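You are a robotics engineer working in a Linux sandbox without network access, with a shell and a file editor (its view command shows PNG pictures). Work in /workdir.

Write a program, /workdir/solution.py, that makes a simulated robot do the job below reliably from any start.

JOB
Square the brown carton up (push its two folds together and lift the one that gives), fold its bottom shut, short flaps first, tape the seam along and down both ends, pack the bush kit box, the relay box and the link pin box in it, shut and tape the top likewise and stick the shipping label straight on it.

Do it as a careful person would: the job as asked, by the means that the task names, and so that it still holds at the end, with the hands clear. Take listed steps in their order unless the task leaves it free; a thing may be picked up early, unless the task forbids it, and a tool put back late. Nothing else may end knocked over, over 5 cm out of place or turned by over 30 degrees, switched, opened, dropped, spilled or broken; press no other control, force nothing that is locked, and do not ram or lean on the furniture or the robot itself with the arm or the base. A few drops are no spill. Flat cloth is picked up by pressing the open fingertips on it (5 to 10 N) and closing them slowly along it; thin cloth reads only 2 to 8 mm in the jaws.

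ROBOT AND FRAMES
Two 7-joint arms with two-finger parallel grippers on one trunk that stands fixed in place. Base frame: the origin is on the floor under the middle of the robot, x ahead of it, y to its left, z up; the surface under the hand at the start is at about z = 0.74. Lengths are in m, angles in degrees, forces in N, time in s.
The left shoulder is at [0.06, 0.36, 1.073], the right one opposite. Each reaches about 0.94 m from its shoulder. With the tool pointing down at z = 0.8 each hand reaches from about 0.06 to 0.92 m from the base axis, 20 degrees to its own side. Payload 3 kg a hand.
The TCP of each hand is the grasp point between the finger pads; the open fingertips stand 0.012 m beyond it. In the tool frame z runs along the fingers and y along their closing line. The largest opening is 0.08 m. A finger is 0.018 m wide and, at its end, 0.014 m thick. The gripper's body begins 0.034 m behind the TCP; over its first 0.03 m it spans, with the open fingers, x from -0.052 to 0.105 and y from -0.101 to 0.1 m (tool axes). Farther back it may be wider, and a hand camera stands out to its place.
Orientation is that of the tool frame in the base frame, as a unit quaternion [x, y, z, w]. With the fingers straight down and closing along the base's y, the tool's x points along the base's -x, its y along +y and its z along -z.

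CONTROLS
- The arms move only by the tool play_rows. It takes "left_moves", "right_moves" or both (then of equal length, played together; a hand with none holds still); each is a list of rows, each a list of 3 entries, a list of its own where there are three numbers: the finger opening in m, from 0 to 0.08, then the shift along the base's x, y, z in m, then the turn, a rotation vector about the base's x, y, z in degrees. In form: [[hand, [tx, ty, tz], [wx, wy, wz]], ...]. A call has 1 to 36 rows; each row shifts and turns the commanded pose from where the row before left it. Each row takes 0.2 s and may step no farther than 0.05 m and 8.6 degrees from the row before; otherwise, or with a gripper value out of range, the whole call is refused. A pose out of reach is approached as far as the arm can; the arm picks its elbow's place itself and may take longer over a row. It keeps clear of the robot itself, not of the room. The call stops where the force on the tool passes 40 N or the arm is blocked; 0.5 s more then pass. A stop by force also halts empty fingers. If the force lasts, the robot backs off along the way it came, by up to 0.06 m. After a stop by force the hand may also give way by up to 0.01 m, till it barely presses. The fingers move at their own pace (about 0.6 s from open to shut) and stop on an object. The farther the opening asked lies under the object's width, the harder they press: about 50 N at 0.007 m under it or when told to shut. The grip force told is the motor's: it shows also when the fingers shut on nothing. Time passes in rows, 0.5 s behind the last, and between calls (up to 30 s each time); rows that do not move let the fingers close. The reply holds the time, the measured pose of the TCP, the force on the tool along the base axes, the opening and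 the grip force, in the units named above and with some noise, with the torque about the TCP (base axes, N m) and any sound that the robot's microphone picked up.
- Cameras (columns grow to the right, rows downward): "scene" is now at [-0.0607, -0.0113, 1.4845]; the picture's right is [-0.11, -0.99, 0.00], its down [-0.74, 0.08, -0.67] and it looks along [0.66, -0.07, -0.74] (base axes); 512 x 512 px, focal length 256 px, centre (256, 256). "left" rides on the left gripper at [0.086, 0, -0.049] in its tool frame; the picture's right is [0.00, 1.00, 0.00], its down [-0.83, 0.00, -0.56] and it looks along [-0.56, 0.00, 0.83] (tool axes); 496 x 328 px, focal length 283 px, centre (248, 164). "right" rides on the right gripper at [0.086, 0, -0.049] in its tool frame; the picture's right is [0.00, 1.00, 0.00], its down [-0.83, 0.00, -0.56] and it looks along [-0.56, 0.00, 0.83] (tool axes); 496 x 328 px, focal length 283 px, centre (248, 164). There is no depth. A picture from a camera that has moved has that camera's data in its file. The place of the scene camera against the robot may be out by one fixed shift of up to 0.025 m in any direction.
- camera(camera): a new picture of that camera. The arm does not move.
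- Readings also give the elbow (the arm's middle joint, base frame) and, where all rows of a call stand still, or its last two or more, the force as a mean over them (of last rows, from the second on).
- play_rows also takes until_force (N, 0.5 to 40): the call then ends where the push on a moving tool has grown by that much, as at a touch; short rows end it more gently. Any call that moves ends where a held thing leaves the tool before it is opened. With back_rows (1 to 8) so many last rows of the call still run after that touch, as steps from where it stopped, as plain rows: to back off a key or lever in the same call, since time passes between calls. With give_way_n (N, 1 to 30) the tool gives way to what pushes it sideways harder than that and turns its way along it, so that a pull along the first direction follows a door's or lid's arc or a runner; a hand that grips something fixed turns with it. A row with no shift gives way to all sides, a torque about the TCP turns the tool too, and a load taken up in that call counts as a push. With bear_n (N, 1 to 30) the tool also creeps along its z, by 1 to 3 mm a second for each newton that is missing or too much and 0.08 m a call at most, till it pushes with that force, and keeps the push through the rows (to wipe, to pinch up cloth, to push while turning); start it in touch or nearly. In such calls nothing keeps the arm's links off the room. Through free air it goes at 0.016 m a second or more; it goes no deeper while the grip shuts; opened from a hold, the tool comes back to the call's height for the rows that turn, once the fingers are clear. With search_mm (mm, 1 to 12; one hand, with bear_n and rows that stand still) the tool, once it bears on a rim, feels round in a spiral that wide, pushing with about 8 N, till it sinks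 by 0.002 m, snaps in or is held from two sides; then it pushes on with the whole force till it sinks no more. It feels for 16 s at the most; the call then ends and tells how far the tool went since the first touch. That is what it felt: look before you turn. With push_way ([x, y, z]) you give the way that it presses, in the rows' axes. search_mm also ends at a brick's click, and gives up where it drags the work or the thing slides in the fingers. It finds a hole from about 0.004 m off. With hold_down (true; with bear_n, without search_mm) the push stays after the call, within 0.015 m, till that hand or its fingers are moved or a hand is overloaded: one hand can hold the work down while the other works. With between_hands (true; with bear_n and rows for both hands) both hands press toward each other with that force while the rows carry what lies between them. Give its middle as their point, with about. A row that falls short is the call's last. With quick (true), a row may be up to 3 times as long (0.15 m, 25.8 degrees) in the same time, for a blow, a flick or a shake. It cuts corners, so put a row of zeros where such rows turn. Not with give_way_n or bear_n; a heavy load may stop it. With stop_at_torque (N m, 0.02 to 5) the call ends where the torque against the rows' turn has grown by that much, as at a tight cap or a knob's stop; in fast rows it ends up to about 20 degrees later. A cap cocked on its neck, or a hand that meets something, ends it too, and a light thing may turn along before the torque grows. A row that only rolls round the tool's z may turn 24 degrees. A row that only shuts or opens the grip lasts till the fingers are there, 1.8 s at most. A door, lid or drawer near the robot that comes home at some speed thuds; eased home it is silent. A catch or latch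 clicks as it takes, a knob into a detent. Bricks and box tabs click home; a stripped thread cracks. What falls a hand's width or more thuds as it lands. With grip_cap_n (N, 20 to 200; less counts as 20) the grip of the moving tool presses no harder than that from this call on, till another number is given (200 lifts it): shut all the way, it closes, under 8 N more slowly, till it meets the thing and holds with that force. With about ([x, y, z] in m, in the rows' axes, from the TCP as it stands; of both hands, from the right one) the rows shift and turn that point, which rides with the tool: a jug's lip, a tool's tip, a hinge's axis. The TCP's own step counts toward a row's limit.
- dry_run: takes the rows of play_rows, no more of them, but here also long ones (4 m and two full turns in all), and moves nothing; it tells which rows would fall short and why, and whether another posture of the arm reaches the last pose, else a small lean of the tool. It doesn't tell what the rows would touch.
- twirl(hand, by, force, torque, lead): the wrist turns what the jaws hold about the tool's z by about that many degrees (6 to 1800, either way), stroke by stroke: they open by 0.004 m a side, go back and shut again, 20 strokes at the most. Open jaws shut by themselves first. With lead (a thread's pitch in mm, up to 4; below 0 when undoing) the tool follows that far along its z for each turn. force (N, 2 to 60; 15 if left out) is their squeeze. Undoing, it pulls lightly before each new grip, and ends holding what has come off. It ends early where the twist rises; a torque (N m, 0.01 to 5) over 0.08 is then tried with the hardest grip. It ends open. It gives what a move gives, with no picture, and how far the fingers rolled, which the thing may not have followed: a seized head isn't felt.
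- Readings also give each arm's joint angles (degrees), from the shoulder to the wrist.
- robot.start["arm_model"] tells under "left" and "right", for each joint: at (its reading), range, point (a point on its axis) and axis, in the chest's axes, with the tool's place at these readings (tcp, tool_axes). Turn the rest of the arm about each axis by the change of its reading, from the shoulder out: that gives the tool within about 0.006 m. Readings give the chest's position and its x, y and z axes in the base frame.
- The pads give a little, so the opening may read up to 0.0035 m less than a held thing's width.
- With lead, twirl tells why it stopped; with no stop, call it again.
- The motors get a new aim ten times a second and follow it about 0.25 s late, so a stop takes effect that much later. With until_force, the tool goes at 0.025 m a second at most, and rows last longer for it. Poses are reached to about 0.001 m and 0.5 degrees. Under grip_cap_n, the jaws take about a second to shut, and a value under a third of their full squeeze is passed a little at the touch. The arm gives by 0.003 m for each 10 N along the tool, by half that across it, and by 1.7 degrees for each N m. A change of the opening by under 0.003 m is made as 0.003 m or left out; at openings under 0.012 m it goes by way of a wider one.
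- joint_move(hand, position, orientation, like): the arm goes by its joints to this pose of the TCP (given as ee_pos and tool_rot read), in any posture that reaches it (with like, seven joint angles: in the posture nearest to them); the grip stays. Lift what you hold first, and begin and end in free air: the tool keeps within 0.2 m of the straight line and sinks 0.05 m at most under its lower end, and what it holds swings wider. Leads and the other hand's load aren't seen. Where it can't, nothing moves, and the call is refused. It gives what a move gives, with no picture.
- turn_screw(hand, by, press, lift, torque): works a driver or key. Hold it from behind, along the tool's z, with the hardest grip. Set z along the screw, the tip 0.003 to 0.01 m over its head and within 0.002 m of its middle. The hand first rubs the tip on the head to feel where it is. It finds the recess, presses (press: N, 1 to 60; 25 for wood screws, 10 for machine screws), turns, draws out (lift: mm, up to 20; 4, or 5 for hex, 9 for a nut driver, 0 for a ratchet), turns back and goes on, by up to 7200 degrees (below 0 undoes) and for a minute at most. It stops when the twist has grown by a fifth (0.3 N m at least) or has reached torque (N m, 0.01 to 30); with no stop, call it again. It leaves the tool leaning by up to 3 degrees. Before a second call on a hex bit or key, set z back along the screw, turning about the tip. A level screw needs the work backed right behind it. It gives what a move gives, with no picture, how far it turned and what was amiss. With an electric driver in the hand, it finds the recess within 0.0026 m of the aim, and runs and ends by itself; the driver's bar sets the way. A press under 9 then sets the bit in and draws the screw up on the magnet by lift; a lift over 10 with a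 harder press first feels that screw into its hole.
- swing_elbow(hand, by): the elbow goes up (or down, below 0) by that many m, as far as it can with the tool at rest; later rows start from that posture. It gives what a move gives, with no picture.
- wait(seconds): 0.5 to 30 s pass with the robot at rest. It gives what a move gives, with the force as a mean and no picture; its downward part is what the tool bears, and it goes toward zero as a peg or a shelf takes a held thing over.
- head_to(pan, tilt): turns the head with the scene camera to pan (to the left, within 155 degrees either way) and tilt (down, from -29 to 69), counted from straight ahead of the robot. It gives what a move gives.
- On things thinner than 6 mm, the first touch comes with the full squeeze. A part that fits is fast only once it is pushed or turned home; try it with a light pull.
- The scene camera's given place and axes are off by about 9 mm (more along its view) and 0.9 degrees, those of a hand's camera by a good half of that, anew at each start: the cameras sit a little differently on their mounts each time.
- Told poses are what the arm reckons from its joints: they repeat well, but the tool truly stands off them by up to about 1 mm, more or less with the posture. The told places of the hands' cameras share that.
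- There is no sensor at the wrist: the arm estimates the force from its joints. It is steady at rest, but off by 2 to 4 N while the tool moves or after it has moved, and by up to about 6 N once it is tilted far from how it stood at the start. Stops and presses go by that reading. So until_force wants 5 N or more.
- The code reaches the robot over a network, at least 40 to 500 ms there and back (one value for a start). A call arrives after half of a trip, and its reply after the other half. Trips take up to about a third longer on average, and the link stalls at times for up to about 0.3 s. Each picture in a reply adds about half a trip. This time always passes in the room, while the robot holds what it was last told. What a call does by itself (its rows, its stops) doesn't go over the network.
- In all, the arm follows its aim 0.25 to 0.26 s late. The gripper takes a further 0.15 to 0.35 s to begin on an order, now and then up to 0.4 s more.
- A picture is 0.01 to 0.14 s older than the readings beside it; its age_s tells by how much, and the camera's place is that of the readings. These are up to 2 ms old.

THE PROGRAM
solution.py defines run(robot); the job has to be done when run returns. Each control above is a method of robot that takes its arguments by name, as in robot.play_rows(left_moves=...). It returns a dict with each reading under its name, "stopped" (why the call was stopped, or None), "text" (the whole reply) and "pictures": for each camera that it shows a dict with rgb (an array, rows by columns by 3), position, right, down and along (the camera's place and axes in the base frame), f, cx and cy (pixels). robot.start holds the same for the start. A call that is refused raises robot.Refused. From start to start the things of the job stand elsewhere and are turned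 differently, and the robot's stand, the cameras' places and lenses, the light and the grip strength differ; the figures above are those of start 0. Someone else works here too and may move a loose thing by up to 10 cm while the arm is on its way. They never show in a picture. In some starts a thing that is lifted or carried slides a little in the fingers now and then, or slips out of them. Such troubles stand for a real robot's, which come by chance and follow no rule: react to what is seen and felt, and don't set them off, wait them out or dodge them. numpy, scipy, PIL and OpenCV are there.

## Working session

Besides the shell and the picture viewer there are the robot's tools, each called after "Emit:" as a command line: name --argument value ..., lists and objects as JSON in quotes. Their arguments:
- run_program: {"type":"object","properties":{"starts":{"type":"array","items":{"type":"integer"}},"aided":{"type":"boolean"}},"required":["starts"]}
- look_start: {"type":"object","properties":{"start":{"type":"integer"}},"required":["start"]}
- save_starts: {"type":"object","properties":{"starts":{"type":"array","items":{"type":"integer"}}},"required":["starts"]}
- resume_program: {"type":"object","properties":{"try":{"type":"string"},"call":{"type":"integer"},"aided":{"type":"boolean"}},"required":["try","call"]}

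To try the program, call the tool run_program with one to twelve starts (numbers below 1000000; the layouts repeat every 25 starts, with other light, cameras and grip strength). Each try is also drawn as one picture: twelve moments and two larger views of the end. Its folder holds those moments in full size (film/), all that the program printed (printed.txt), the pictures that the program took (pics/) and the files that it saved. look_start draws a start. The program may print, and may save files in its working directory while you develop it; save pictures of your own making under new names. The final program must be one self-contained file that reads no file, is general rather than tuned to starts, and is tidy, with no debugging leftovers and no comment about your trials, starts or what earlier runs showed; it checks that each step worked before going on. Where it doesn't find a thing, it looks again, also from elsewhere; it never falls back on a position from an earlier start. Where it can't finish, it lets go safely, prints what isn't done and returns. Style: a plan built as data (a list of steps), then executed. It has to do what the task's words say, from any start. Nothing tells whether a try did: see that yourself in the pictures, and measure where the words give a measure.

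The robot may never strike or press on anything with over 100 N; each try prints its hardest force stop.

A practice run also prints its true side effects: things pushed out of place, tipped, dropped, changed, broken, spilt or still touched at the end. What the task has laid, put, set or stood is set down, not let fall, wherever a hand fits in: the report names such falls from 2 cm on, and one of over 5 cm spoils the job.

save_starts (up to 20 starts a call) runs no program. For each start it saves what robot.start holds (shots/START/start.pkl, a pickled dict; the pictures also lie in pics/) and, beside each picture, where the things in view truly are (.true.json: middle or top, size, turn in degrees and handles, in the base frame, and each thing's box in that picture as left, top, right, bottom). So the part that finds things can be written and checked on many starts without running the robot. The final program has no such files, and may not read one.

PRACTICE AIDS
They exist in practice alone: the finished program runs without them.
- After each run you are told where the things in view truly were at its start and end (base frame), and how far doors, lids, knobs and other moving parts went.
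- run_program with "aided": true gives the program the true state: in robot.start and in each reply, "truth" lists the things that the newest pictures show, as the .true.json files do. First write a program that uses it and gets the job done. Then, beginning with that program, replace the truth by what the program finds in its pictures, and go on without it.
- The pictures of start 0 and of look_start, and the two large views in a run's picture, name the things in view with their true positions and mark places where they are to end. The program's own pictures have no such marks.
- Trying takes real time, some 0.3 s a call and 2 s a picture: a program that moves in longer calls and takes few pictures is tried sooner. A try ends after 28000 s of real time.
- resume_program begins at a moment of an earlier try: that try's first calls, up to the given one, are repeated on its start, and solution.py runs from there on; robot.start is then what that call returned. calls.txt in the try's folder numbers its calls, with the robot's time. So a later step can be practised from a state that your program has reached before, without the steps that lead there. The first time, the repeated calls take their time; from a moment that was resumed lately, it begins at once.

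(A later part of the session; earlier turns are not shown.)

```bash
cd /workdir && cat main/c_scene.py main/d_poses.py
```

```text
# ---------------------------------------------------------------------------------------------
# Finding things
# ---------------------------------------------------------------------------------------------

CARTON_DOUBT = dict(x=0.03, y=0.03, yaw=15, skew=6, left=20, right=20, short=20)

# The ways in which the left, the right and the short flaps may stand.
FLAP_STATES = [(0, 0, 0), (-40, -40, 0), (0, 0, 50), (40, 0, 85), (0, 40, 85), (42, 42, 85),
               (90, 90, 90)]

# How far each thing may slide and turn in the fingers.
SLIPS = {"held label": dict(x=0.01, y=0.01, z=0.002, yaw=10, dip=2),
         "tape gun": dict(y=0.002, z=0.005, yaw=2, dip=6),
         **dict.fromkeys(BOXES, dict(x=0.01, y=0.002, z=0.005, dip=6))}


def vantage(target, side, distance, slant=32):
    """The hand pose whose camera sees the target from that side, `slant` off the vertical."""
    R = tool(side + 180, slant - 32)
    eye = target + distance * (way(side) * sin(slant) + UP * cos(slant))
    return Pose(eye - R @ CAMERA_AT, R, WIDE_OPEN)


def blocks_of(name, place):
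    blocks = THINGS[name].blocks
    if name in BOXES:
        blocks = [(0, 0, place.size[0] / 2, place.size[1] / 2, place.size[2])]
    elif name == "fallen gun":
        side, flat = cos(place.over), abs(cos(place.over))
        blocks = [(0, 0, 0.064, 0.013, 0.05), (0.2, -0.02 * side, 0.04, 0.028, 0.05),
                  (0.123, 0.026 * side, 0.055, 0.026 + 0.029 * flat, 0.116 - 0.06 * flat)]
    elif name == "carton":
        spread = FLAP * sin(max(-place.left, -place.right, 0))
        upright = FLAP * cos(np.clip(min(place.left, place.right, place.short), 0, 85))
        blocks = [(0, 0, HALF_LENGTH, HALF_WIDTH + spread, place.z + upright - TABLE)]
    return [Obstacle(*(middle(place) + way(place.yaw) * x + way(place.yaw + 90) * y)[:2],
                     place.yaw, half_x, half_y, TABLE + height)
            for x, y, half_x, half_y, height in blocks]


def rim_of(name, place):
    """Points round the foot of a thing."""
    ring = np.array([(a, b, 0) for a, b, _ in block(*[np.linspace(-1, 1, 9)] * 2, (0,))
                     if max(abs(a), abs(b)) == 1])
    return np.vstack([vec(item.x, item.y, TABLE)
                      + ring * (item.half_x, item.half_y, 0) @ turn(UP, item.yaw).T
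                      for item in blocks_of(name, place)])


def scrape(name, place, goal, obstacles):
    """How far a thing that slides to the goal would run into the obstacles."""
    rims = np.linspace(rim_of(name, place), rim_of(name, goal), 5)
    return max(min(gap(rims[0], obstacles), 0.005) - gap(np.vstack(rims), obstacles), 0)


def label_place(carton):
    """Where the label belongs: along the left half of the top."""
    x, y, z = middle(carton, 0.001) + way(carton.yaw + 90) * 0.036
    return Place(x, y, carton.yaw, z)


class Scene:
    """Looks for the things on the table and keeps track of where they are."""

    def __init__(self, arms):
        self.arms = arms
        self.cameras = {name: Camera(name) for name in ("scene",) + HANDS}
        self.places = {}
        self.carton = None
        self.near, self.left, self.right = 0.5, 0.5, -0.5
        self.board = Place(1.1, 0, 0)

    def snap(self, name):
        picture = self.arms.call("camera", camera=name)["pictures"][name]
        opening = self.arms.opening(name) if name in HANDS else None
        return View(self.cameras[name], picture, opening)

    def overview(self):
        self.arms.rest(*HANDS)
        return self.snap("scene")

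    def view_of(self, hand, target, side, distance, slant=32):
        """A picture of the target, from as near to the given place as the hand can safely get."""
        obstacles = self.obstacles()
        for farther in (0, 0.06, 0.12, 0.2):
            for heading, more in ((side, 0), (side, 12), (side, 24), (180, 0), (180, 24)):
                pose = vantage(target, heading, distance + farther, slant + more)
                if clearance([pose], obstacles) > 0.012 and self.arms.can_reach(hand, pose):
                    self.arms.make_way(other(hand), pose)
                    self.arms.reach(hand, pose)
                    return self.snap(hand)
        raise Trouble(f"the {hand} hand finds no place to look from")

    def on_table(self, x, y, margin=0.0):
        return self.near + margin < x < 1.1 and self.right + margin < y < self.left - margin

    def obstacles(self, *ignored):
        """The leaflet's board, the room to both sides of the table, and the things on it."""
        board = self.board
        found = [Obstacle(*(middle(board) + way(board.yaw) * (0.1 + 0.4 * height))[:2], board.yaw,
                          0.1, 0.225, TABLE + height + 0.04) for height in np.arange(0, 0.26, 0.04)]
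        found += [Obstacle(0.7, y, 0, 1, 0.1, 2) for y in (self.left + 0.28, self.right - 0.28)]
        for name, place in {**self.places, "carton": self.carton}.items():
            if place and name not in ignored:
                found += blocks_of(name, place)
        return found

    def spot(self, name, view, around=None, size=None):
        """Where the thing seems to be in one picture, or None."""
        def allowed(x, y):
            close = around is None or np.hypot(x - around.x, y - around.y) < 0.16
            return close and self.on_table(x, y, -0.03)

        size = size or BOXES.get(name, [None])[0]
        place = sketch(view, name, Place(0, 0, 0, THINGS[name].foot, 0, size), allowed)
        usual = -90 if name == "flat carton" else 0
        return place and place._replace(yaw=wrap(place.yaw, THINGS[name].period, usual))

    def search(self, name):
        """Find a thing roughly: with the head camera, or else from over parts of the table."""
        place = self.spot(name, self.overview())
        for hand in HANDS:
            for y in (0.1, 0.35, 0.55):
                if place is None:
                    target = vec(0.76, y * SIDE[hand], TABLE)
                    place = self.spot(name, self.view_of(hand, target, 180, 0.48))
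            self.arms.rest(hand)
        require(place is not None, f"the {name} is not to be seen")
        return place

    def locate(self, name):
        """Where the thing was last seen; it is searched for if it has been lost."""
        if name not in self.places:
            self.places[name] = self.search(name)
        return self.places[name]

    def measure(self, name, view, around):
        """The thing's place in one close picture, whichever way it lies, or None."""
        best, best_share = None, 0.5
        for size in BOXES.get(name, [None]):
            guess = best_share < 0.9 and self.spot(name, view, around, size)
            if guess:
                place, share = fit([view], THINGS[name], guess, dict(x=0.02, y=0.02, yaw=15))
                if share > best_share:
                    best, best_share = place, share + 0.1
        return best

    def inspect(self, name, hand, side=180):
        """Measure a thing from close by; look elsewhere if it is no longer where it was."""
        thing = THINGS[name]
        for aside, slant in ((0, 32), (0, 44), (40, 22), (-40, 32), (0, 32)):
            known = self.places.pop(name, None) or self.search(name)
            away = middle(known) - middle(self.carton or known)
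            if name in BOXES and 0 < np.hypot(*away[:2]) < 0.3:
                side = np.degrees(np.arctan2(away[1], away[0]))
            view = self.view_of(hand, middle(known, thing.height), side + aside, thing.distance,
                                slant)
            place = self.measure(name, view, known)
            if place:
                self.places[name] = place
                if np.hypot(place.x - known.x, place.y - known.y) < 0.04:
                    return place
        raise Trouble(f"the {name} cannot be made out")

    def inspect_fallen_gun(self):
        """Measure the handle of a fallen gun, headed toward the roll, and how the gun lies."""
        name, doubt = "fallen gun", dict(x=0.03, y=0.03, yaw=15, z=0.015, dip=15)
        thing, gun = THINGS[name], self.search(name)
        views = [self.view_of("left", middle(gun), side, thing.distance)
                 for side in (180, 120, 240)]
        gun = fit(views, thing, self.spot(name, views[0], gun) or gun, doubt)[0]

        def support(place):
            return sum(np.sum(view.mask("orange", "red") - 0.2,
                              where=view.cover(fallen(FALLEN_ROLL)(place)) & view.free)
                       for view in views)

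        headed = (gun, gun._replace(yaw=wrap(gun.yaw + 180), dip=-gun.dip))
        gun = max((place._replace(over=over) for place in headed for over in (-90, 0, 90, 180)),
                  key=support)
        self.places[name], share = fit(views, thing, gun, doubt)
        require(share > 0.3, "the tape gun cannot be made out")
        return self.places[name]

    def in_fingers(self, name, hand, hold, size=None, view=None):
        """Where a held thing seems to be, counted from where it would be with this hold on it."""
        view, now = view or self.snap(hand), self.arms.measured(hand)
        back = hold.R @ now.R.T
        view.position, view.axes = hold.p + back @ (view.position - now.p), back @ view.axes
        place, share = fit([view], THINGS[name], Place(0, 0, 0, 0, 0, size), SLIPS[name],
                           reaches=(40, 25, 15, 8, 5, 4, 3))
        require(share > 0.3, f"the {name} does not sit in the fingers as it should")
        return place

    def in_carton(self, name, hand):
        """Whether a box is to be seen in the open carton, from any of three sides."""
        carton = self.carton
        floor = block((-0.11, 0.11), (-0.075, 0.075), (-0.09, -0.03)) @ turn(UP, carton.yaw).T
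        for side in (180, 90 * SIDE[hand], 135 * SIDE[hand]):
            view = self.view_of(hand, middle(carton, -0.06), side, 0.36, 22)
            seen = view.mask(THINGS[name].colour) & view.cover([middle(carton) + floor])
            if seen.sum() > 200:
                return True
        return False

    def tape_shows(self, view, points):
        """Whether tape lies on the carton at these points, with bare card to both sides."""
        warmth = view.chroma[..., 0] - view.chroma[..., 2]
        aside = way(self.carton.yaw + 90) * 0.042
        on, left, right = (view.sample(warmth, points + aside * side) for side in (0, 1, -1))
        return np.median(on - (left + right) / 2) > 0.025

    def inspect_tape(self):
        """Check that the tape runs along the seam and down both ends."""
        carton = self.carton
        for hand, end in (("left", 1), ("right", -1)):
            self.arms.rest(other(hand))
            edge = middle(carton) + way(carton.yaw) * HALF_LENGTH * end
            side = carton.yaw + (62 if hand == "left" else -160)
            view = self.view_of(hand, edge - UP * 0.02, side, 0.27, 50)
            require((view.position - edge) @ way(carton.yaw) * end > 0.03, "an end is out of sight")
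            for first, last in ((edge - UP * 0.03, edge - UP * 0.045), (edge, middle(carton))):
                require(self.tape_shows(view, np.linspace(first, last, 30)), "some tape is missing")

    def label_on_carton(self):
        """The label's place on the carton's top, or None if it is not there."""
        guess = label_place(self.carton)
        view = self.view_of("left", middle(guess), 120, 0.26)
        label, share = fit([view], THINGS["label"], guess, dict(x=0.02, y=0.02, yaw=10),
                           reaches=(30, 20, 12, 8, 5, 3))
        return label if share > 0.4 else None

    def inspect_carton(self, **expected):
        """Measure the squared-up carton and its flaps from both sides, however it stands."""
        thing = THINGS["carton"]
        guess = self.carton = self.carton._replace(**expected)
        for side, farther in ((125, 0.0), (150, 0.06), (105, 0.03)):
            sides = {"left": side, "right": wrap(guess.yaw, 180, 45) / 2 - side}
            self.arms.rise(*HANDS)
            views = [self.view_of(hand, middle(guess, thing.height), sides[hand],
                                  thing.distance + farther, 36) for hand in HANDS]
            carton, share = fit(views, thing, guess, CARTON_DOUBT)
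            for flaps in [guess[5:]] + FLAP_STATES if share < 0.64 else []:
                for place in placings(views, Carton(*guess[:4], 0, *flaps)):
                    place, matched = fit(views, thing, place, CARTON_DOUBT)
                    if matched > share + 0.05:
                        carton, share = place, matched
            if share > 0.52:
                self.carton = carton
                return carton
        raise Trouble("the carton cannot be made out")

    def calibrate(self):
        """Learn how the three cameras sit, from the flat carton's outline in several pictures."""
        name, doubt = "flat carton", dict(x=0.05, y=0.05, yaw=15)
        flat = self.search(name)
        views = [self.snap("scene")]
        views += [self.view_of(hand, middle(flat), 90 * SIDE[hand], 0.52) for hand in HANDS]
        flat, share = fit(views, THINGS[name], self.spot(name, views[1]) or flat, doubt, True)
        require(share > 0.6, "the flat carton's outline is unclear")
        for hand in reversed(HANDS):
            self.arms.rest(other(hand))
            corner = middle(flat) - way(flat.yaw) * 0.15 * SIDE[hand] - way(flat.yaw + 90) * 0.09
            views += [self.view_of(hand, corner, side * SIDE[hand], 0.24) for side in (180, 20)]
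        flat, share = fit(views, THINGS[name], flat, doubt, True)
        require(share > 0.75, "the flat carton's outline is unclear")
        self.places[name] = flat

    def survey(self):
        """Find the table's edges, the leaflet's board and all the things of the job."""
        self.arms.call("head_to", pan=0, tilt=42)
        self.calibrate()
        view = self.overview()
        self.near, self.left, self.right = table_edges(view)
        self.board = board_foot(view) or self.board
        for name in (*BOXES, "tape gun", "label"):
            place = self.spot(name, view) or self.search(name)
            doubt = dict(x=0.005, y=0.005, yaw=8)
            self.places[name] = fit([view], THINGS[name], place, doubt, reaches=(3, 2))[0]
        for name, hand in (("label", "right"), ("tape gun", "left")):
            self.inspect(name, hand)
            self.arms.rest(hand)


# ---------------------------------------------------------------------------------------------
# Hand poses for the work on the carton
# ---------------------------------------------------------------------------------------------

# The height of the upper long flaps' hinges while the carton stands upside down, and upright.
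HINGES = {"bottom": TABLE + 0.1775, "top": TABLE + 0.1035}

# The height at which the hands hold the carton when it first stands.
STANDING = TABLE + 0.133

# The seam's heading for taping and labelling, at which both arms reach well.
TAPING = 25.0

# Joint angles near those that each kind of work needs.
POSTURES = {
    "end on": {"left": (2, 10, -9, 111, 73, 96, -93), "right": (5, 10, -2, 112, 77, 88, -91)},
    "long flaps": {"left": (-12, 16, 26, 123, 60, 45, -124), "right": (20, 45, 0, 70, 30, 70, -60)},
    "turning": {"left": (20, 25, -10, 115, 80, 45, -120), "right": (10, 55, 5, 60, 40, 80, -110)},
    "holding": {"right": (0, 55, 48, 72, -45, 50, 25)},
    "label": {"left": (10, 48, 10, 78, 20, 70, -125), "right": (10, 45, 0, 85, 115, 30, -15)},
}

# Stages of opening the flat carton: the angle between its two lower walls, how far the longer
# one is lifted, the squeeze, the left and right tool's tilt, and how far the push has moved
# from the fingers' sides to their tips. The carton is sheared past square, as it springs back.
OPENING = [(2, 0, -15, 0, 0, 0), (2, 0, 6, 0, 0, 0), (2, 0, 28, 0, 0, 0), (6, 0, 28, 0, 0, 0),
           (12, 0, 20, 0, 0, 0), (25, 0, 12, 0, 0, 0), (40, 6, 9, 3, 3, 0), (55, 16, 8, 8, 10, 0),
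           (70, 27, 7, 12, 16, 0), (90, 34, 7, 20, 22, 0), (105, 39, 7, 32, 32, 0),
           (120, 42, 7, 48, 48, 0.3), (135, 43, 8, 65, 65, 0.7), (135, 43, 12, 80, 80, 1)]


def opening_pose(flat, hand, stage):
    """Fingers on one fold of the flat carton, pushing it toward the other fold."""
    angle, lift, squeeze, left_tilt, right_tilt, tips = stage
    along = way(flat.yaw)
    knee = middle(flat, 0.003) + along * 0.035 - way(flat.yaw + 90) * 0.008
    short = along * cos(angle - lift) + UP * sin(angle - lift)
    left = knee + 0.22 * (UP * sin(lift) - along * cos(lift)) + 0.006 * tips * short
    right = knee + (0.15 - 0.006 * tips) * short
    push = unit(right - left) * squeeze / 1700
    if hand == "left":
        fold, R, depth = left + push, tool(flat.yaw, left_tilt), 0.0105
    else:
        fold, R, depth = right - push, tool(flat.yaw + 180, right_tilt), 0.0052
    return Pose(fold + R @ vec(0.009 * (1 - tips), 0, -depth * (1 - tips) - 0.014 * tips), R, 0.04)


def standing_pose(flat, hand, point, roll, apart=0.0):
    """The hand while the opened carton is carried to a point and rolled onto its top flaps."""
    left, right = (opening_pose(flat, side, OPENING[-1]).p for side in HANDS)
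    frame = turn(UP, (-90 - flat.yaw) * roll / 90) @ turn(way(flat.yaw), -roll)
    offset = ((left - right) / 2 - way(flat.yaw) * apart) * SIDE[hand]
    R = tool(flat.yaw + 90 - 90 * SIDE[hand], 80 + 10 * min(roll / 45, 1))
    return Pose(point + frame @ offset, frame @ R, 0.04)


def end_on_pose(carton, hand, lower, upper, depth):
    """Fingers that reach in over one end of a carton whose seam runs from right to left.

    The two fingers are given as (inward, upward) from the hinge of the near long flap.
    """
    inward, across = -SIDE[hand] * way(carton.yaw), way(carton.yaw - 90)
    pointing = inward * cos(15) - UP * sin(15)
    hinge = (middle(carton) - way(carton.yaw - 90 - carton.skew) * 0.0755
             + inward * (depth - 0.11))
    first, second = (hinge + across * a + UP * b + inward * (b - lower[1]) * sin(15) / cos(15)
                     for a, b in (lower, upper))
    R = axes(unit(np.cross(first - second, pointing)) * SIDE[hand], pointing)
    opening = np.clip(np.linalg.norm(second - first) - FINGER_THICKNESS, 0, WIDE_OPEN)
    return Pose((first + second) / 2 - R[:, 2] * 0.006, R, opening)


def flap_pose(carton, hand, angle, radius=0.06, tilt=55, inside=False):
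    """Fingertips on the hand's long flap, with that flap folded in by `angle` from upright."""
    heading = carton.yaw - 90 * SIDE[hand]
    inward = way(heading)
    normal = (UP * sin(angle) - inward * cos(angle)) * (-1 if inside else 1)
    point = (middle(carton) - inward * 0.076 + normal * 0.002
             + (inward * sin(angle) + UP * cos(angle)) * radius)
    return fingertips_at(point, tool(heading, tilt), 0.06 if inside else WIDE_OPEN, normal)


def bracing_pose(carton, back=0.0):
    """The left hand astride its edge of the carton: one finger on the flap, one at the wall."""
    inward = way(carton.yaw - 90)
    on_flap, at_wall = (middle(carton, up) - inward * (0.0765 - across)
                        for across, up in ((0.044, 0.008), (-0.004, -0.025)))
    R = axes(-way(carton.yaw), np.cross(way(carton.yaw), unit(on_flap - at_wall)))
    return fingertips_at((on_flap + at_wall) / 2 - R[:, 2] * back, R,
                         np.linalg.norm(on_flap - at_wall))


def pinching_pose(carton, hand, flap, bend):
    """Fingers astride the middle of the left or the right long flap, bent in from upright."""
    outward = way(carton.yaw + 90 * SIDE[flap] - carton.skew)
    fold = turn(way(carton.yaw), bend * SIDE[flap])
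    return Pose(middle(carton) + outward * 0.0765 + fold @ UP * 0.063,
                fold @ tool(carton.yaw, 0, SIDE[hand]))


def on_top(carton, along, across=0.0, height=0.0):
    """A point over the shut flaps, counted from the middle of the seam."""
    return middle(carton, 0.001 + height) + way(carton.yaw) * along + way(carton.yaw + 90) * across


def pressing_pose(point, heading, tilt, grip):
    return fingertips_at(point, tool(heading, tilt), grip, UP)


# The right hand presses both long flaps down and turns aside to make room for the gun:
# its heading from the seam's, its tilt, its height over the shut flaps and its opening.
HOLDING = [(0, 20, 0.075, 0.08), (0, 20, 0.03, 0.08), (0, 20, 0.015, 0.06), (0, 20, 0.005, 0.04),
           (0, 20, -0.002, 0.025), (30, 25, -0.002, 0.025), (55, 28, -0.002, 0.04),
           (76, 30, -0.002, 0.06), (76, 45, -0.003, 0.06), (72, 45, -0.005, 0.054)]

# The way of the gun's roller: along the seam, over the shut flaps, and the gun's lean. Each part
# but the first begins where the roller has felt its way onto a face of the carton.
STROKE = {
    "approach": [(-0.155, -0.041, -15), (-0.134, -0.041, -15)],
    "near end": [(-0.116, -0.041, -15), (-0.116, -0.004, -15), (-0.115, 0.006, -15),
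                 (-0.112, 0.014, -15), (-0.108, 0.026, -15), (-0.1, 0.026, -15), (-0.1, 0.02, -15)],
    "onto the top": [(-0.1, 0.0115, -15), (-0.085, 0.012, -15)],
    "seam": [(-0.03, 0.0125, 0), (0.03, 0.0125, 15), (0.08, 0.011, 35)],
    "round the edge": [(0.11, 0.009, 50), (0.125, 0.009, 50), (0.136, 0.002, 50),
                       (0.138, -0.008, 50), (0.133, -0.009, 50)],
    "far end": [(0.119, -0.009, 50), (0.118, -0.038, 50)],
    "cutting": [(0.1195, -0.038, 42), (0.1205, -0.036, 39), (0.1215, -0.032, 36),
                (0.122, -0.028, 33)],
    "away": [(0.15, -0.034, 38), (0.155, 0.04, 30)],
}
GUN_HOLD = Pose(GUN_GRIP, tool(0))


def gun_taking_poses(gun):
    """The hand on the handle of a gun that lies on its side, and on its way up from there."""
    return [raised(absolute(GUN_HOLD, gun), up)._replace(grip=0.06) for up in (0, 0.05, 0.1)]


def gun_leaning_poses(gun):
    """The hand as it grips a gun that stands on its edge, lifts it, leans it and lowers it."""
    grip = Pose(middle(gun, 0.003) + way(gun.yaw) * 0.008, tool(gun.yaw, 20), 0.06)
    leaning = raised(grip._replace(R=turn(way(gun.yaw), -0.49 * gun.over) @ grip.R), 0.06)
    return [grip, raised(grip, 0.06), leaning, raised(leaning, TABLE + 0.068 - leaning.p[2])]


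def gun_hanging_poses(gun):
    """The hand as it takes an upturned gun by the handle's end, and lifts that till it hangs."""
    end = vec(gun.x, gun.y, TABLE + 0.029) - way(gun.yaw) * 0.048
    return [Pose(end + way(gun.yaw) * ahead + UP * up, tool(gun.yaw, 0, 1), 0.06)
            for ahead, up in ((0, 0), (0, 0.06), (0.04, 0.16), (0.1, 0.25), (0.1, 0.36))]


def gun_swinging_poses(home):
    """The hand as it stands the hanging gun on its nose, and swings it down hub upward."""
    nose = absolute(Pose(vec(0.138, -0.0165, 0), tool(0)), home).p
    return [Pose(nose + 0.285 * turn(way(home.yaw + 90), angle) @ -way(home.yaw) + UP * up,
                 tool(home.yaw, tilt))
            for angle, up, tilt in ((80, 0.1, 0), (80, 0.06, 45), (70, 0.01, 45), (55, 0.015, 40),
                                    (40, 0.02, 30), (25, 0.025, 15), (8, 0.03, 0), (0, 0.03, 0))]


def taping_pose(carton, along, height, lean, across=0.0, hold=GUN_HOLD):
    """The hand that holds the gun with its roller there, leaning forward by `lean`."""
    gun = axes(-UP * cos(lean) - way(carton.yaw) * sin(lean), way(carton.yaw + 90))
    return Pose(on_top(carton, along, across, height) + gun @ (hold.p - GUN_ROLLER), gun @ hold.R)


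def clamping_pose(hand, point, yaw, roll, tilt, press):
    """Fingertips on one long wall, opposite those of the other hand, rolled about their line."""
    frame = turn(UP, yaw) @ turn(LEFT, roll)
    R = tool(-90 * SIDE[hand], 90 - tilt)
    wall = HALF_WIDTH - press + FINGER_HALF_WIDTH * abs(sin(tilt))
    return Pose(point + frame @ (LEFT * SIDE[hand] * wall - R[:, 2] * FINGER_TIP), frame @ R, 0.07)


# The fingertips as they pinch the label and draw it off: along it from its free end, over it,
# and their opening. The lower finger gets well under the end before it lifts it, as the glue may
# hold where it first touches.
DRAWING = [(0, 0.05, 0.05), (0, -0.004, 0.05), (0.0345, -0.004, 0.05), (0.03, 0.0085, 0.02),
           (0.013, 0.026, 0), (-0.01, 0.06, 0), (-0.02, 0.13, 0)]

# The held end of the label on its way down: along its place, over it, and the fingers' pitch.
LAYING = [(0.008, 0.085, 48), (0.006, 0.073, 48), (-0.006, 0.061, 50), (-0.015, 0.05, 52),
          (-0.022, 0.038, 55), (-0.027, 0.026, 56)]


def label_hold(label):
    """Fingers that pinch the label's end aslant from the right, to keep clear of the carton."""
    slant = np.clip(42 - 0.35 * label.yaw, 35, 53)
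    return fingertips_at(-AHEAD * FINGER_HALF_WIDTH * sin(slant), axes(way(slant + 90), way(slant)))


def label_pose(place, hold, along, height, pitch):
    """The hand that holds the label's end there, pointing down along it."""
    x, y, z = middle(place, height) + way(place.yaw) * along
    return absolute(hold, Place(x, y, place.yaw, z, pitch))


def drawing_poses(label):
    hold = label_hold(label)
    return [label_pose(label, hold, along - HALF_LABEL[0], height, 45)._replace(grip=grip)
            for along, height, grip in DRAWING]


def dabbing_pose(place, along, height, heading=180, tilt=10):
    return pressing_pose(middle(place, height) + way(place.yaw) * along, place.yaw + heading, tilt,
                         0.025)


def standing_poses(x, y):
    """The poses that come closest to other things, when the carton is first stood at this place."""
    return [standing_pose(Place(x, y, -90), hand, vec(x, y, STANDING), 90, 0.075) for hand in HANDS]


def closing_poses(x, y):
    """The same for folding and taping it."""
    taping, end_on = (Carton(x, y, yaw, HINGES["top"]) for yaw in (TAPING, 90))
    poses = [taping_pose(taping, 0.14, -0.04, lean)._replace(grip=0.02) for lean in (50, 30)]
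    poses += [flap_pose(taping, "right", 0, 0.004, 40), flap_pose(taping, "right", -25),
              bracing_pose(taping)]
    for hand in HANDS:
        poses += [end_on_pose(end_on, hand, (0.058, 0.02), (-0.006, 0.06), -0.05),
                  end_on_pose(end_on, hand, (0.058, 0.005), (-0.023, 0.052), 0.024),
                  clamping_pose(hand, vec(x - 0.04, y, TABLE + 0.15), TAPING, 0, 12, -0.03)]
    return poses


def packing_poses(x, y):
    """The same for setting it down right way up, and packing it."""
    return [pose for hand in HANDS for pose in (
        clamping_pose(hand, vec(x + 0.045, y, TABLE + 0.085), 0, 180, -14, -0.03),
        flap_pose(Carton(x, y, 0, HINGES["top"]), hand, -68, 0.078, 42))]


# How a box is held: the camera's heading from the box's own, how far the fingers swing toward
# the camera and sideways, how far along the box they are and how deep their tips reach.
Grasp = namedtuple("Grasp", "side tilt roll shift depth")


def box_pose(place, grasp):
    length, width, height = place.size
    heading, skew = place.yaw + grasp.side, wrap(grasp.side, 90)
    across = width if abs(wrap(grasp.side, 180)) < 45 else length
    R = turn(way(heading), grasp.roll) @ tool(heading, grasp.tilt, 1)
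    point = middle(place, height + FINGER_TIP - grasp.depth) + way(heading - skew) * grasp.shift
    return Pose(point, R, min(across + 0.022 + 0.03 * abs(sin(skew)), WIDE_OPEN))


def box_grasps(place, hand):
    """The ways to take a box, each with a measure of how awkward it is; the plainest first."""
    length = place.size[0]
    found = []
    for side, skew, tilt, roll, shift, depth in block(
            range(0, 360, 90 if length < 0.06 else 180), (0, -25, 25), (0, -20, 20, -35, 35, 48),
            (0, -15, 15), (0, -0.2, 0.2, -0.33, 0.33), (0.022, 0.016)):
        swing = abs(wrap(SIDE[hand] * (place.yaw + side + skew) - 115))
        if swing < 150 and abs(shift) * length < length / 2 - 0.012:
            cost = (swing / 60 + side % 180 / 30 + abs(skew) / 6 + abs(tilt) / 15 + abs(roll) / 4
                    + abs(shift) * 6 - depth * 200)
            found.append((cost, Grasp(side + skew, tilt, roll, shift * length, depth)))
    return sorted(found)
```

```bash
cd /workdir && sed -n 1,400p main/e_job.py
```

```text
# ---------------------------------------------------------------------------------------------
# The steps of the job
# ---------------------------------------------------------------------------------------------

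BOX_GRIP = 25
FLAP_GRIP = 50
FULL_GRIP = 200
ROLLER_FORCE = 7
HOLDING_FORCE = 24
CARRY_HEIGHT = 0.1
CLAMP = 0.007

# Which hand packs a box, how it holds it, how far beyond the seam it goes and how high over the
# floor it may stay. The first two lie end to end across the carton, and the third lies on top.
Packing = namedtuple("Packing", "hand grasp across leeway")
PACKING = {"relay box": Packing("left", Grasp(0, 30, 0, -0.018, 0.013), 0.0495, 0.015),
           "bush kit box": Packing("right", Grasp(0, 30, 0, -0.002, 0.013), 0.026, 0.015),
           "link pin box": Packing("left", Grasp(0, 0, 0, 0, 0.013), -0.02, 0.057)}


class Job:
    """One method for each step; each looks before it acts and checks what it has done."""

    def __init__(self, robot):
        self.arms = Arms(robot)
        self.scene = Scene(self.arms)
        self.site = None
        self.gun_home = None
        self.label_home = None
        self.taken_at = {}
        self.cleared = set()
        self.balked = []

    # ----- Taking things and putting them down ---------------------------------------------------

    def pick_up(self, name, hand, pose, width, force):
        """Go down round a thing, feeling for anything in the way, and grip it."""
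        arms = self.arms
        arms.reach(hand, raised(pose, 0.055))
        self.balked.append(pose)
        require(not arms.go(hand, pose, step=0.01, until_force=9), "the fingers met something")
        self.balked.pop()
        self.taken_at[hand] = pose._replace(grip=None)
        del self.scene.places[name]
        require(abs(arms.grasp(hand, force) - width) < 0.015, f"the {name} is not in the fingers")

    def untried(self, pose):
        """Whether a pose differs from all those at which the hand has met something."""
        return all(abs(hand_points(pose) - hand_points(old)).max() > 0.015 for old in self.balked)

    def drag(self, hand, pose, shift, force):
        """Press the fingertips on a thing that lies a little below this pose, and draw it along."""
        arms = self.arms
        arms.reach(hand, pose)
        arms.go(hand, raised(pose, -0.03), step=0.005, until_force=8)
        arms.go(hand, Pose(arms.aim[hand].p + shift), step=0.008, least=4, bear_n=force,
                push_way=[0, 0, -1])
        arms.take_up([hand])
        arms.go(hand, raised(arms.aim[hand], 0.05))

    def set_down(self, hand, pose):
        """Lower what the hand holds until it is borne; gives how far over the pose that was."""
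        arms, above = self.arms, np.inf
        for _ in range(3):
            arms.go(hand, raised(pose, -0.006)._replace(grip=None), step=0.005, until_force=6)
            before, above = above, arms.measured(hand).p[2] - pose.p[2]
            if above < 0.008 or before - above < 0.006:
                break
        return above

    def let_go(self, hand, wider=0.022, up=0.07):
        arms = self.arms
        arms.go(hand, Pose(grip=min(arms.opening(hand) + wider, WIDE_OPEN)))
        self.taken_at.pop(hand, None)
        arms.go(hand, raised(arms.aim[hand], up), step=0.025)

    def put_back(self, hand):
        """Set what the hand holds down where it was taken."""
        arms, pose = self.arms, self.taken_at[hand]
        if np.linalg.norm((arms.aim[hand].p - pose.p)[:2]) > 0.02:
            arms.rise(hand)
            arms.go(hand, arms.overhead(pose))
        arms.go(hand, raised(pose, 0.05))
        self.set_down(hand, pose)
        self.let_go(hand, 0.03)

    def back_out(self, hand):
        """Open the fingers and draw them back the way they point."""
        arms, pose = self.arms, self.arms.aim[hand]
        self.taken_at.pop(hand, None)
        if pose.p[2] < arms.ceiling:
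            arms.go(hand, Pose(grip=max(pose.grip, min(arms.opening(hand) + 0.02, WIDE_OPEN))))
            arms.go(hand, Pose(pose.p - pose.R[:, 2] * 0.06), step=0.015)

    def withdraw(self):
        self.arms.rest(*HANDS)

    def recover(self):
        """Draw the hands clear, putting back what they hold, and look at the carton again."""
        arms = self.arms
        arms.take_up(HANDS)
        if self.taken_at:
            arms.move({hand: [Pose()] for hand in self.taken_at}, least=6)
        loaded = [hand for hand in self.taken_at if arms.opening(hand) > 0.01]
        for hand in HANDS:
            if hand not in loaded:
                self.back_out(hand)
        arms.rest(*(hand for hand in HANDS if hand not in loaded))
        for hand in loaded:
            self.put_back(hand)
        arms.rest(*HANDS)
        if self.scene.carton:
            self.scene.inspect_carton()

    # ----- Making room ---------------------------------------------------------------------------

    def choose_site(self, poses_at, liked, obstacles, needed=()):
        """A spot for the carton near the one liked, with room for the hands in these poses.

        The carton itself keeps clear of the obstacles, and of the hand poses that are `needed`.
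        """
        def merit(site):
            x, y, _ = site
            cartons = [Carton(x, y, yaw, HINGES["bottom"]) for yaw in (TAPING, 55, 90)]
            shut = Carton(x, y, TAPING, HINGES["bottom"], 0, 90, 90, 90)
            room = min(clearance(poses_at(x, y), obstacles), 0.025,
                       gap(np.vstack([rim_of("carton", at) for at in cartons]), obstacles) - 0.02,
                       *(clearance([pose], blocks_of("carton", shut)) for pose in needed))
            stretch = max(span("left", x, y) - 0.7, span("right", x, y) - 0.75, 0)
            return room - 0.1 * np.linalg.norm(site - liked) - 0.5 * stretch

        nearest = max(self.scene.near + 0.1, 0.63)
        return max(block(nearest + np.arange(4) * 0.01, np.arange(-0.08, 0.13, 0.01), (TABLE,)),
                   key=merit)

    def survey(self):
        """Find everything, and choose the spot where the carton is folded and taped."""
        scene = self.scene
        scene.survey()
        self.gun_home = scene.places["tape gun"]
        self.site = self.choose_site(closing_poses, vec(0.66, 0.03, TABLE),
                                     scene.obstacles("flat carton", *BOXES),
                                     gun_taking_poses(self.gun_home)
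                                     + drawing_poses(scene.places["label"]))

    def choose_grasp(self, name):
        """The plainest grasp that the arm reaches with the hand clear of all else, or None."""
        place, obstacles = self.scene.locate(name), self.scene.obstacles(name)
        hand = PACKING[name].hand
        best, least = None, np.inf
        for cost, grasp in box_grasps(place, hand):
            if cost > least:
                break
            pose = box_pose(place, grasp)
            room = min(clearance([pose, raised(pose, 0.04)], obstacles),
                       hand_points(pose)[:, 2].min() - TABLE + 0.005, 0.01)
            cost += (0.01 - room) * 1500
            if room > 0 and cost < least and self.untried(pose) and all(
                    self.arms.posture(hand, raised(pose, up))[1] > 6 for up in (0, CARRY_HEIGHT)):
                best, least = grasp, cost
        return best

    def free_spot(self, name, grasp):
        """A place for a box at the side of the table, turned as it will lie in the carton."""
        scene, side = self.scene, SIDE[PACKING[name].hand]
        obstacles = scene.obstacles(name)
        yaw = wrap(90 + grasp.side, 180, 135 * side) - grasp.side
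        packing = PACKING[name].grasp._replace(side=-90 * side - yaw)

        def merit(place):
            if not scene.on_table(place.x, place.y, 0.06):
                return -9
            room = min(clearance([box_pose(place, grasp), box_pose(place, packing)], obstacles),
                       gap(rim_of(name, place), obstacles) - 0.03)
            return (8 * min(room, 0.02) + min(abs(place.y - self.site[1]), 0.54)
                    - 0.3 * abs(place.x - 0.66) - 0.05 * abs(place.y))

        spots = block(np.arange(0.58, 0.82, 0.02), side * np.arange(0.3, 0.69, 0.015))
        return max((scene.places[name]._replace(x=x, y=y, yaw=yaw) for x, y in spots), key=merit)

    def way_out(self, name):
        """How to drag a thing toward open ground: the hand, its pose and the shift; or None."""
        arms, place, obstacles = self.arms, self.scene.locate(name), self.scene.obstacles(name)
        taker, room = (PACKING[name].hand, 0.08) if name in BOXES else ("left", 0.135)
        highest = max(blocks_of(name, place), key=lambda item: item.top)

        def merit(goal):
            return (min(gap(rim_of(name, goal), obstacles), room)
                    - 10 * scrape(name, place, goal, obstacles)
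                    - max(span(taker, goal.x, goal.y) - 0.72, 0)
                    - 0.1 * np.linalg.norm(middle(goal) - middle(place)))

        goals = [place._replace(x=x, y=y)
                 for x, y in block(*np.add.outer(place[:2], np.arange(-0.18, 0.19, 0.03)))
                 if self.scene.on_table(x, y, 0.04)]
        for goal in sorted(goals, key=merit, reverse=True)[:12]:
            if merit(goal) < merit(place) + 0.01:
                break
            shift = middle(goal) - middle(place)
            point = vec(highest.x, highest.y, highest.top + 0.02) - unit(shift) * 0.006
            for tilt, heading, hand in product((0, 25, 40, 55), range(-180, 180, 30), HANDS):
                pose = fingertips_at(point, tool(heading, tilt, 1), 0.0, UP)
                path = [pose._replace(p=pose.p + shift * part - UP * 0.02) for part in (0, 0.5, 1)]
                if clearance(path, obstacles) > 0.008 and all(
                        arms.posture(hand, stage)[1] > 8 for stage in path):
                    return hand, pose, shift
        return None

    def draw_out(self, name):
        """Drag a thing that cannot be grasped where it lies."""
        way_out = self.way_out(name)
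        require(way_out, f"the {name} cannot be got at")
        hand, pose, shift = way_out
        self.arms.rest(other(hand))
        self.drag(hand, pose, shift, 9)
        self.arms.rest(hand)
        x, y, _ = middle(self.scene.places[name]) + shift
        self.scene.places[name] = self.scene.places[name]._replace(x=x, y=y)

    def set_aside(self, name):
        """Move a box to the side, out of the way of the work."""
        arms, scene, hand = self.arms, self.scene, PACKING[name].hand
        if not self.choose_grasp(name):
            scene.inspect(name, hand)
        if not self.choose_grasp(name):
            self.draw_out(name)
        grasp = self.choose_grasp(name)
        arms.rest(other(hand))
        place = scene.inspect(name, hand, scene.places[name].yaw + grasp.side if grasp else 180)
        grasp = self.choose_grasp(name)
        require(grasp is not None, f"there is no room to take the {name}")
        spot = self.free_spot(name, grasp)
        taking, setting = box_pose(place, grasp), box_pose(spot, grasp)
        self.pick_up(name, hand, taking, taking.grip - 0.027, BOX_GRIP)
        first, last = (wrap(at.yaw + grasp.side, near=115 * SIDE[hand]) for at in (place, spot))
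        halfway = place._replace(x=min(place.x, 0.8), yaw=(first + last) / 2 - grasp.side)
        arms.go(hand, *(raised(box_pose(at, grasp), up)._replace(grip=None) for at, up in (
            (place, CARRY_HEIGHT), (halfway, CARRY_HEIGHT), (spot, CARRY_HEIGHT), (spot, 0.025))),
            step=0.03)
        require(arms.opening(hand) > 0.02, f"the {name} has slipped out")
        self.set_down(hand, setting)
        scene.places[name] = spot
        self.let_go(hand)

    def clear_boxes(self, dragging=False):
        """Set aside the boxes that lie near the work, as far as they can be got at."""
        for name in BOXES:
            near = abs(self.scene.locate(name).y - self.site[1]) < 0.44
            if near and name not in self.cleared and (self.choose_grasp(name)
                                                      or dragging and self.way_out(name)):
                self.set_aside(name)
                self.cleared.add(name)

    # ----- Squaring the carton up ----------------------------------------------------------------

    def opening_room(self, flat, obstacles):
        return clearance([opening_pose(flat, hand, stage) for hand in HANDS
                          for stage in OPENING[:1] + OPENING[7::2]], obstacles)

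    def slide_flat(self):
        """Slide the flat carton, under two fingertips, to where both folds can be got at."""
        arms, scene, name = self.arms, self.scene, "flat carton"
        obstacles = scene.obstacles(name)
        boxes = [item for box in BOXES for item in blocks_of(box, scene.locate(box))]
        for slides_left in (3, 2, 1, 0):
            hand = HANDS[int(scene.locate(name).y < -0.01)]
            arms.rest(other(hand))
            flat = scene.inspect(name, hand)

            def merit(goal):
                return (min(self.opening_room(goal, obstacles), 0.02)
                        - scrape(name, flat, goal, obstacles)
                        + 0.3 * min(gap(rim_of(name, goal), boxes), 0.05)
                        - 0.03 * np.linalg.norm(middle(goal) - middle(flat)))

            spots = block(np.arange(scene.near + 0.1, 0.76, 0.015), np.arange(-0.16, 0.17, 0.015))
            goal = max((flat._replace(x=x, y=y) for x, y in spots), key=merit)
            if merit(flat) > merit(goal) - 0.006 or not slides_left:
                break
            heading = flat.yaw + 90 - 90 * SIDE[hand]
            point = middle(flat, 0.035) - way(heading) * 0.035
            self.drag(hand, pressing_pose(point, heading, 0, 0.07), middle(goal) - middle(flat), 12)
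            scene.places[name] = goal
        require(self.opening_room(flat, obstacles) > -0.003, "there is no room to open the carton")

    def square_up(self):
        """Push the folds together, follow the one that rises, and stand the carton bottom up."""
        arms, scene = self.arms, self.scene
        flat = scene.places["flat carton"]
        x, y, _ = self.choose_site(standing_poses, self.site, scene.obstacles("flat carton"))

        def through(stages, **options):
            return arms.both(lambda hand: [opening_pose(flat, hand, stage) for stage in stages],
                             **options)

        for hand in HANDS:
            arms.travel(hand, opening_pose(flat, hand, OPENING[0]))
        arms.both(lambda hand: [raised(opening_pose(flat, hand, OPENING[0]), 0.03)])
        require(not through(OPENING[:1], step=0.01, until_force=12), "the fingers met something")
        through(OPENING[1:-2], least=4)
        with suppress(Trouble):  # where the walls meet their stops, a force stop does no harm
            through(OPENING[-2:], least=6)
        through(OPENING[-1:], least=3)
        lifted = (arms.aim["left"].p + arms.aim["right"].p) / 2 + UP * 0.06
        high, standing = vec(x, y, lifted[2]), vec(x, y, STANDING)
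        carried = [(lifted, 0), ((lifted + high) / 2, 45), (high, 90), (standing + UP * 0.012, 90)]
        arms.both(lambda hand: [standing_pose(flat, hand, *stage) for stage in carried], spin=6)
        arms.both(lambda hand: [standing_pose(flat, hand, standing, 90)], step=0.004)
        arms.both(lambda hand: [standing_pose(flat, hand, standing, 90, 0.075),
                                standing_pose(flat, hand, standing + UP * 0.05, 90, 0.11)],
                  step=0.01)
        del scene.places["flat carton"]
        scene.carton = Carton(x, y, 53, HINGES["bottom"], -9)
        carton = scene.inspect_carton()
        require(abs(carton.skew) < 20, "the carton is not square")

    # ----- Folding -------------------------------------------------------------------------------

    def pinching_path(self, carton, goal):
        """The opening, hand and poses for sliding the carton; a far flap is bent toward the arm."""
        stages = [Carton(*values) for values in np.linspace(carton, goal, 10)]
        for bend, opening in ((0, 0.05), (14, 0.07), (25, WIDE_OPEN)):
            paths = [(hand, [pinching_pose(stage, hand, flap, angle)
                             for stage, angle in zip(stages, np.linspace(bend, 0, 10))])
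                     for flap in reversed(HANDS) for hand in HANDS if getattr(carton, flap) < 25]
            paths = [(hand, poses) for hand, poses in paths if self.arms.can_reach(hand, poses[0])]
            if paths:
                return opening, *max(paths, key=lambda path: sum(self.arms.can_reach(path[0], pose)
                                                                 for pose in path[1][3::3]))
        raise Trouble("no upright flap is within reach")

    def swivel(self, yaw):
        """Pinch an upright long flap and slide the carton round until its seam has this heading."""
        arms, scene = self.arms, self.scene
        for _ in range(3):
            carton = scene.carton
            goal = carton._replace(x=self.site[0], y=self.site[1], yaw=yaw)
            if np.linalg.norm(middle(carton) - middle(goal)) < 0.022 and abs(carton.yaw - yaw) < 6:
                return
            opening, hand, (first, *sliding) = self.pinching_path(carton, goal)
            arms.rest(other(hand))
            arms.reach(hand, Pose(first.p - first.R[:, 2] * 0.05, first.R, opening))
            arms.go(hand, first, step=0.02)
            require(0.001 < arms.grasp(hand, FLAP_GRIP) < 0.008, "the flap is not in the fingers")
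            arms.go(hand, *(raised(pose, 0.001) for pose in sliding))
            self.let_go(hand, 0.04)
            scene.inspect_carton(x=goal.x, y=goal.y, yaw=yaw)
        raise Trouble("the carton does not slide into place")

    def fold_short_flaps(self):
        """Press both short flaps down from the ends, and crease one long flap over them.

        The lower fingers stay on the short flaps and keep the carton from sliding. Halfway they
        step out from under the long flap, one after the other, so that it can be pressed flat.
        """
        arms, scene = self.arms, self.scene
        carton = scene.carton
        under, beyond = 0.046 if carton.left < 25 else 0.058, 0.097

        def level(height, depth):
            return (under, height), (under - 0.081, height + 0.047), depth

        def folding(angle, inward, height=0.004, depth=0.024):
            return (inward, height), (0.058 * sin(angle) - 0.011 * cos(angle),
                                      0.058 * cos(angle) + 0.011 * sin(angle)), depth

        def through(*stages, hands=HANDS, step=0.008):
            arms.move({hand: [end_on_pose(carton, hand, *stage) for stage in stages]
                       for hand in hands}, step=step, spin=3, ramp=True)

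        for hand in HANDS:
            arms.travel(hand, end_on_pose(carton, hand, *level(0.13, -0.06)),
                        POSTURES["end on"][hand])
        through(level(0.13, -0.06), level(0.055, -0.025), step=0.03)
        through(level(0.05, 0.012), level(0.032, 0.024), level(0.005, 0.024))
        through(*(folding(angle, under) for angle in (0, 20, 40, 55)))
        for hand in HANDS:
            through(folding(38, under, 0.014), folding(35, under, 0.016, -0.028),
                    folding(35, beyond, 0.028, -0.028), folding(35, beyond, 0.028),
                    folding(35, beyond), folding(55, beyond), hands=[hand])
        through(*(folding(angle, beyond) for angle in (72, 90, 72, 52, 32)))
        through(folding(32, beyond, 0.02), folding(32, beyond, 0.02, -0.06), step=0.02)
        carton = scene.inspect_carton(left=40, right=carton.right, short=85)
        require(carton.left > 28 and carton.short > 50, "the short flaps have sprung back")

    def fold_long_flaps(self):
        """Fold the left flap and then the right one, each while the other hand backs the carton."""
        arms, scene = self.arms, self.scene
        carton = scene.carton

        def right(*stage):
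            return flap_pose(carton, "right", *stage)

        arms.travel("left", bracing_pose(carton, 0.06))
        arms.travel("right", right(-40), POSTURES["long flaps"]["right"])
        arms.move({"left": [bracing_pose(carton, 0.1), bracing_pose(carton, 0.06)],
                   "right": [right(-40, 0.09), right(-40, 0.03, 40)]})
        arms.go("right", right(0, 0.004, 40), step=0.008)
```

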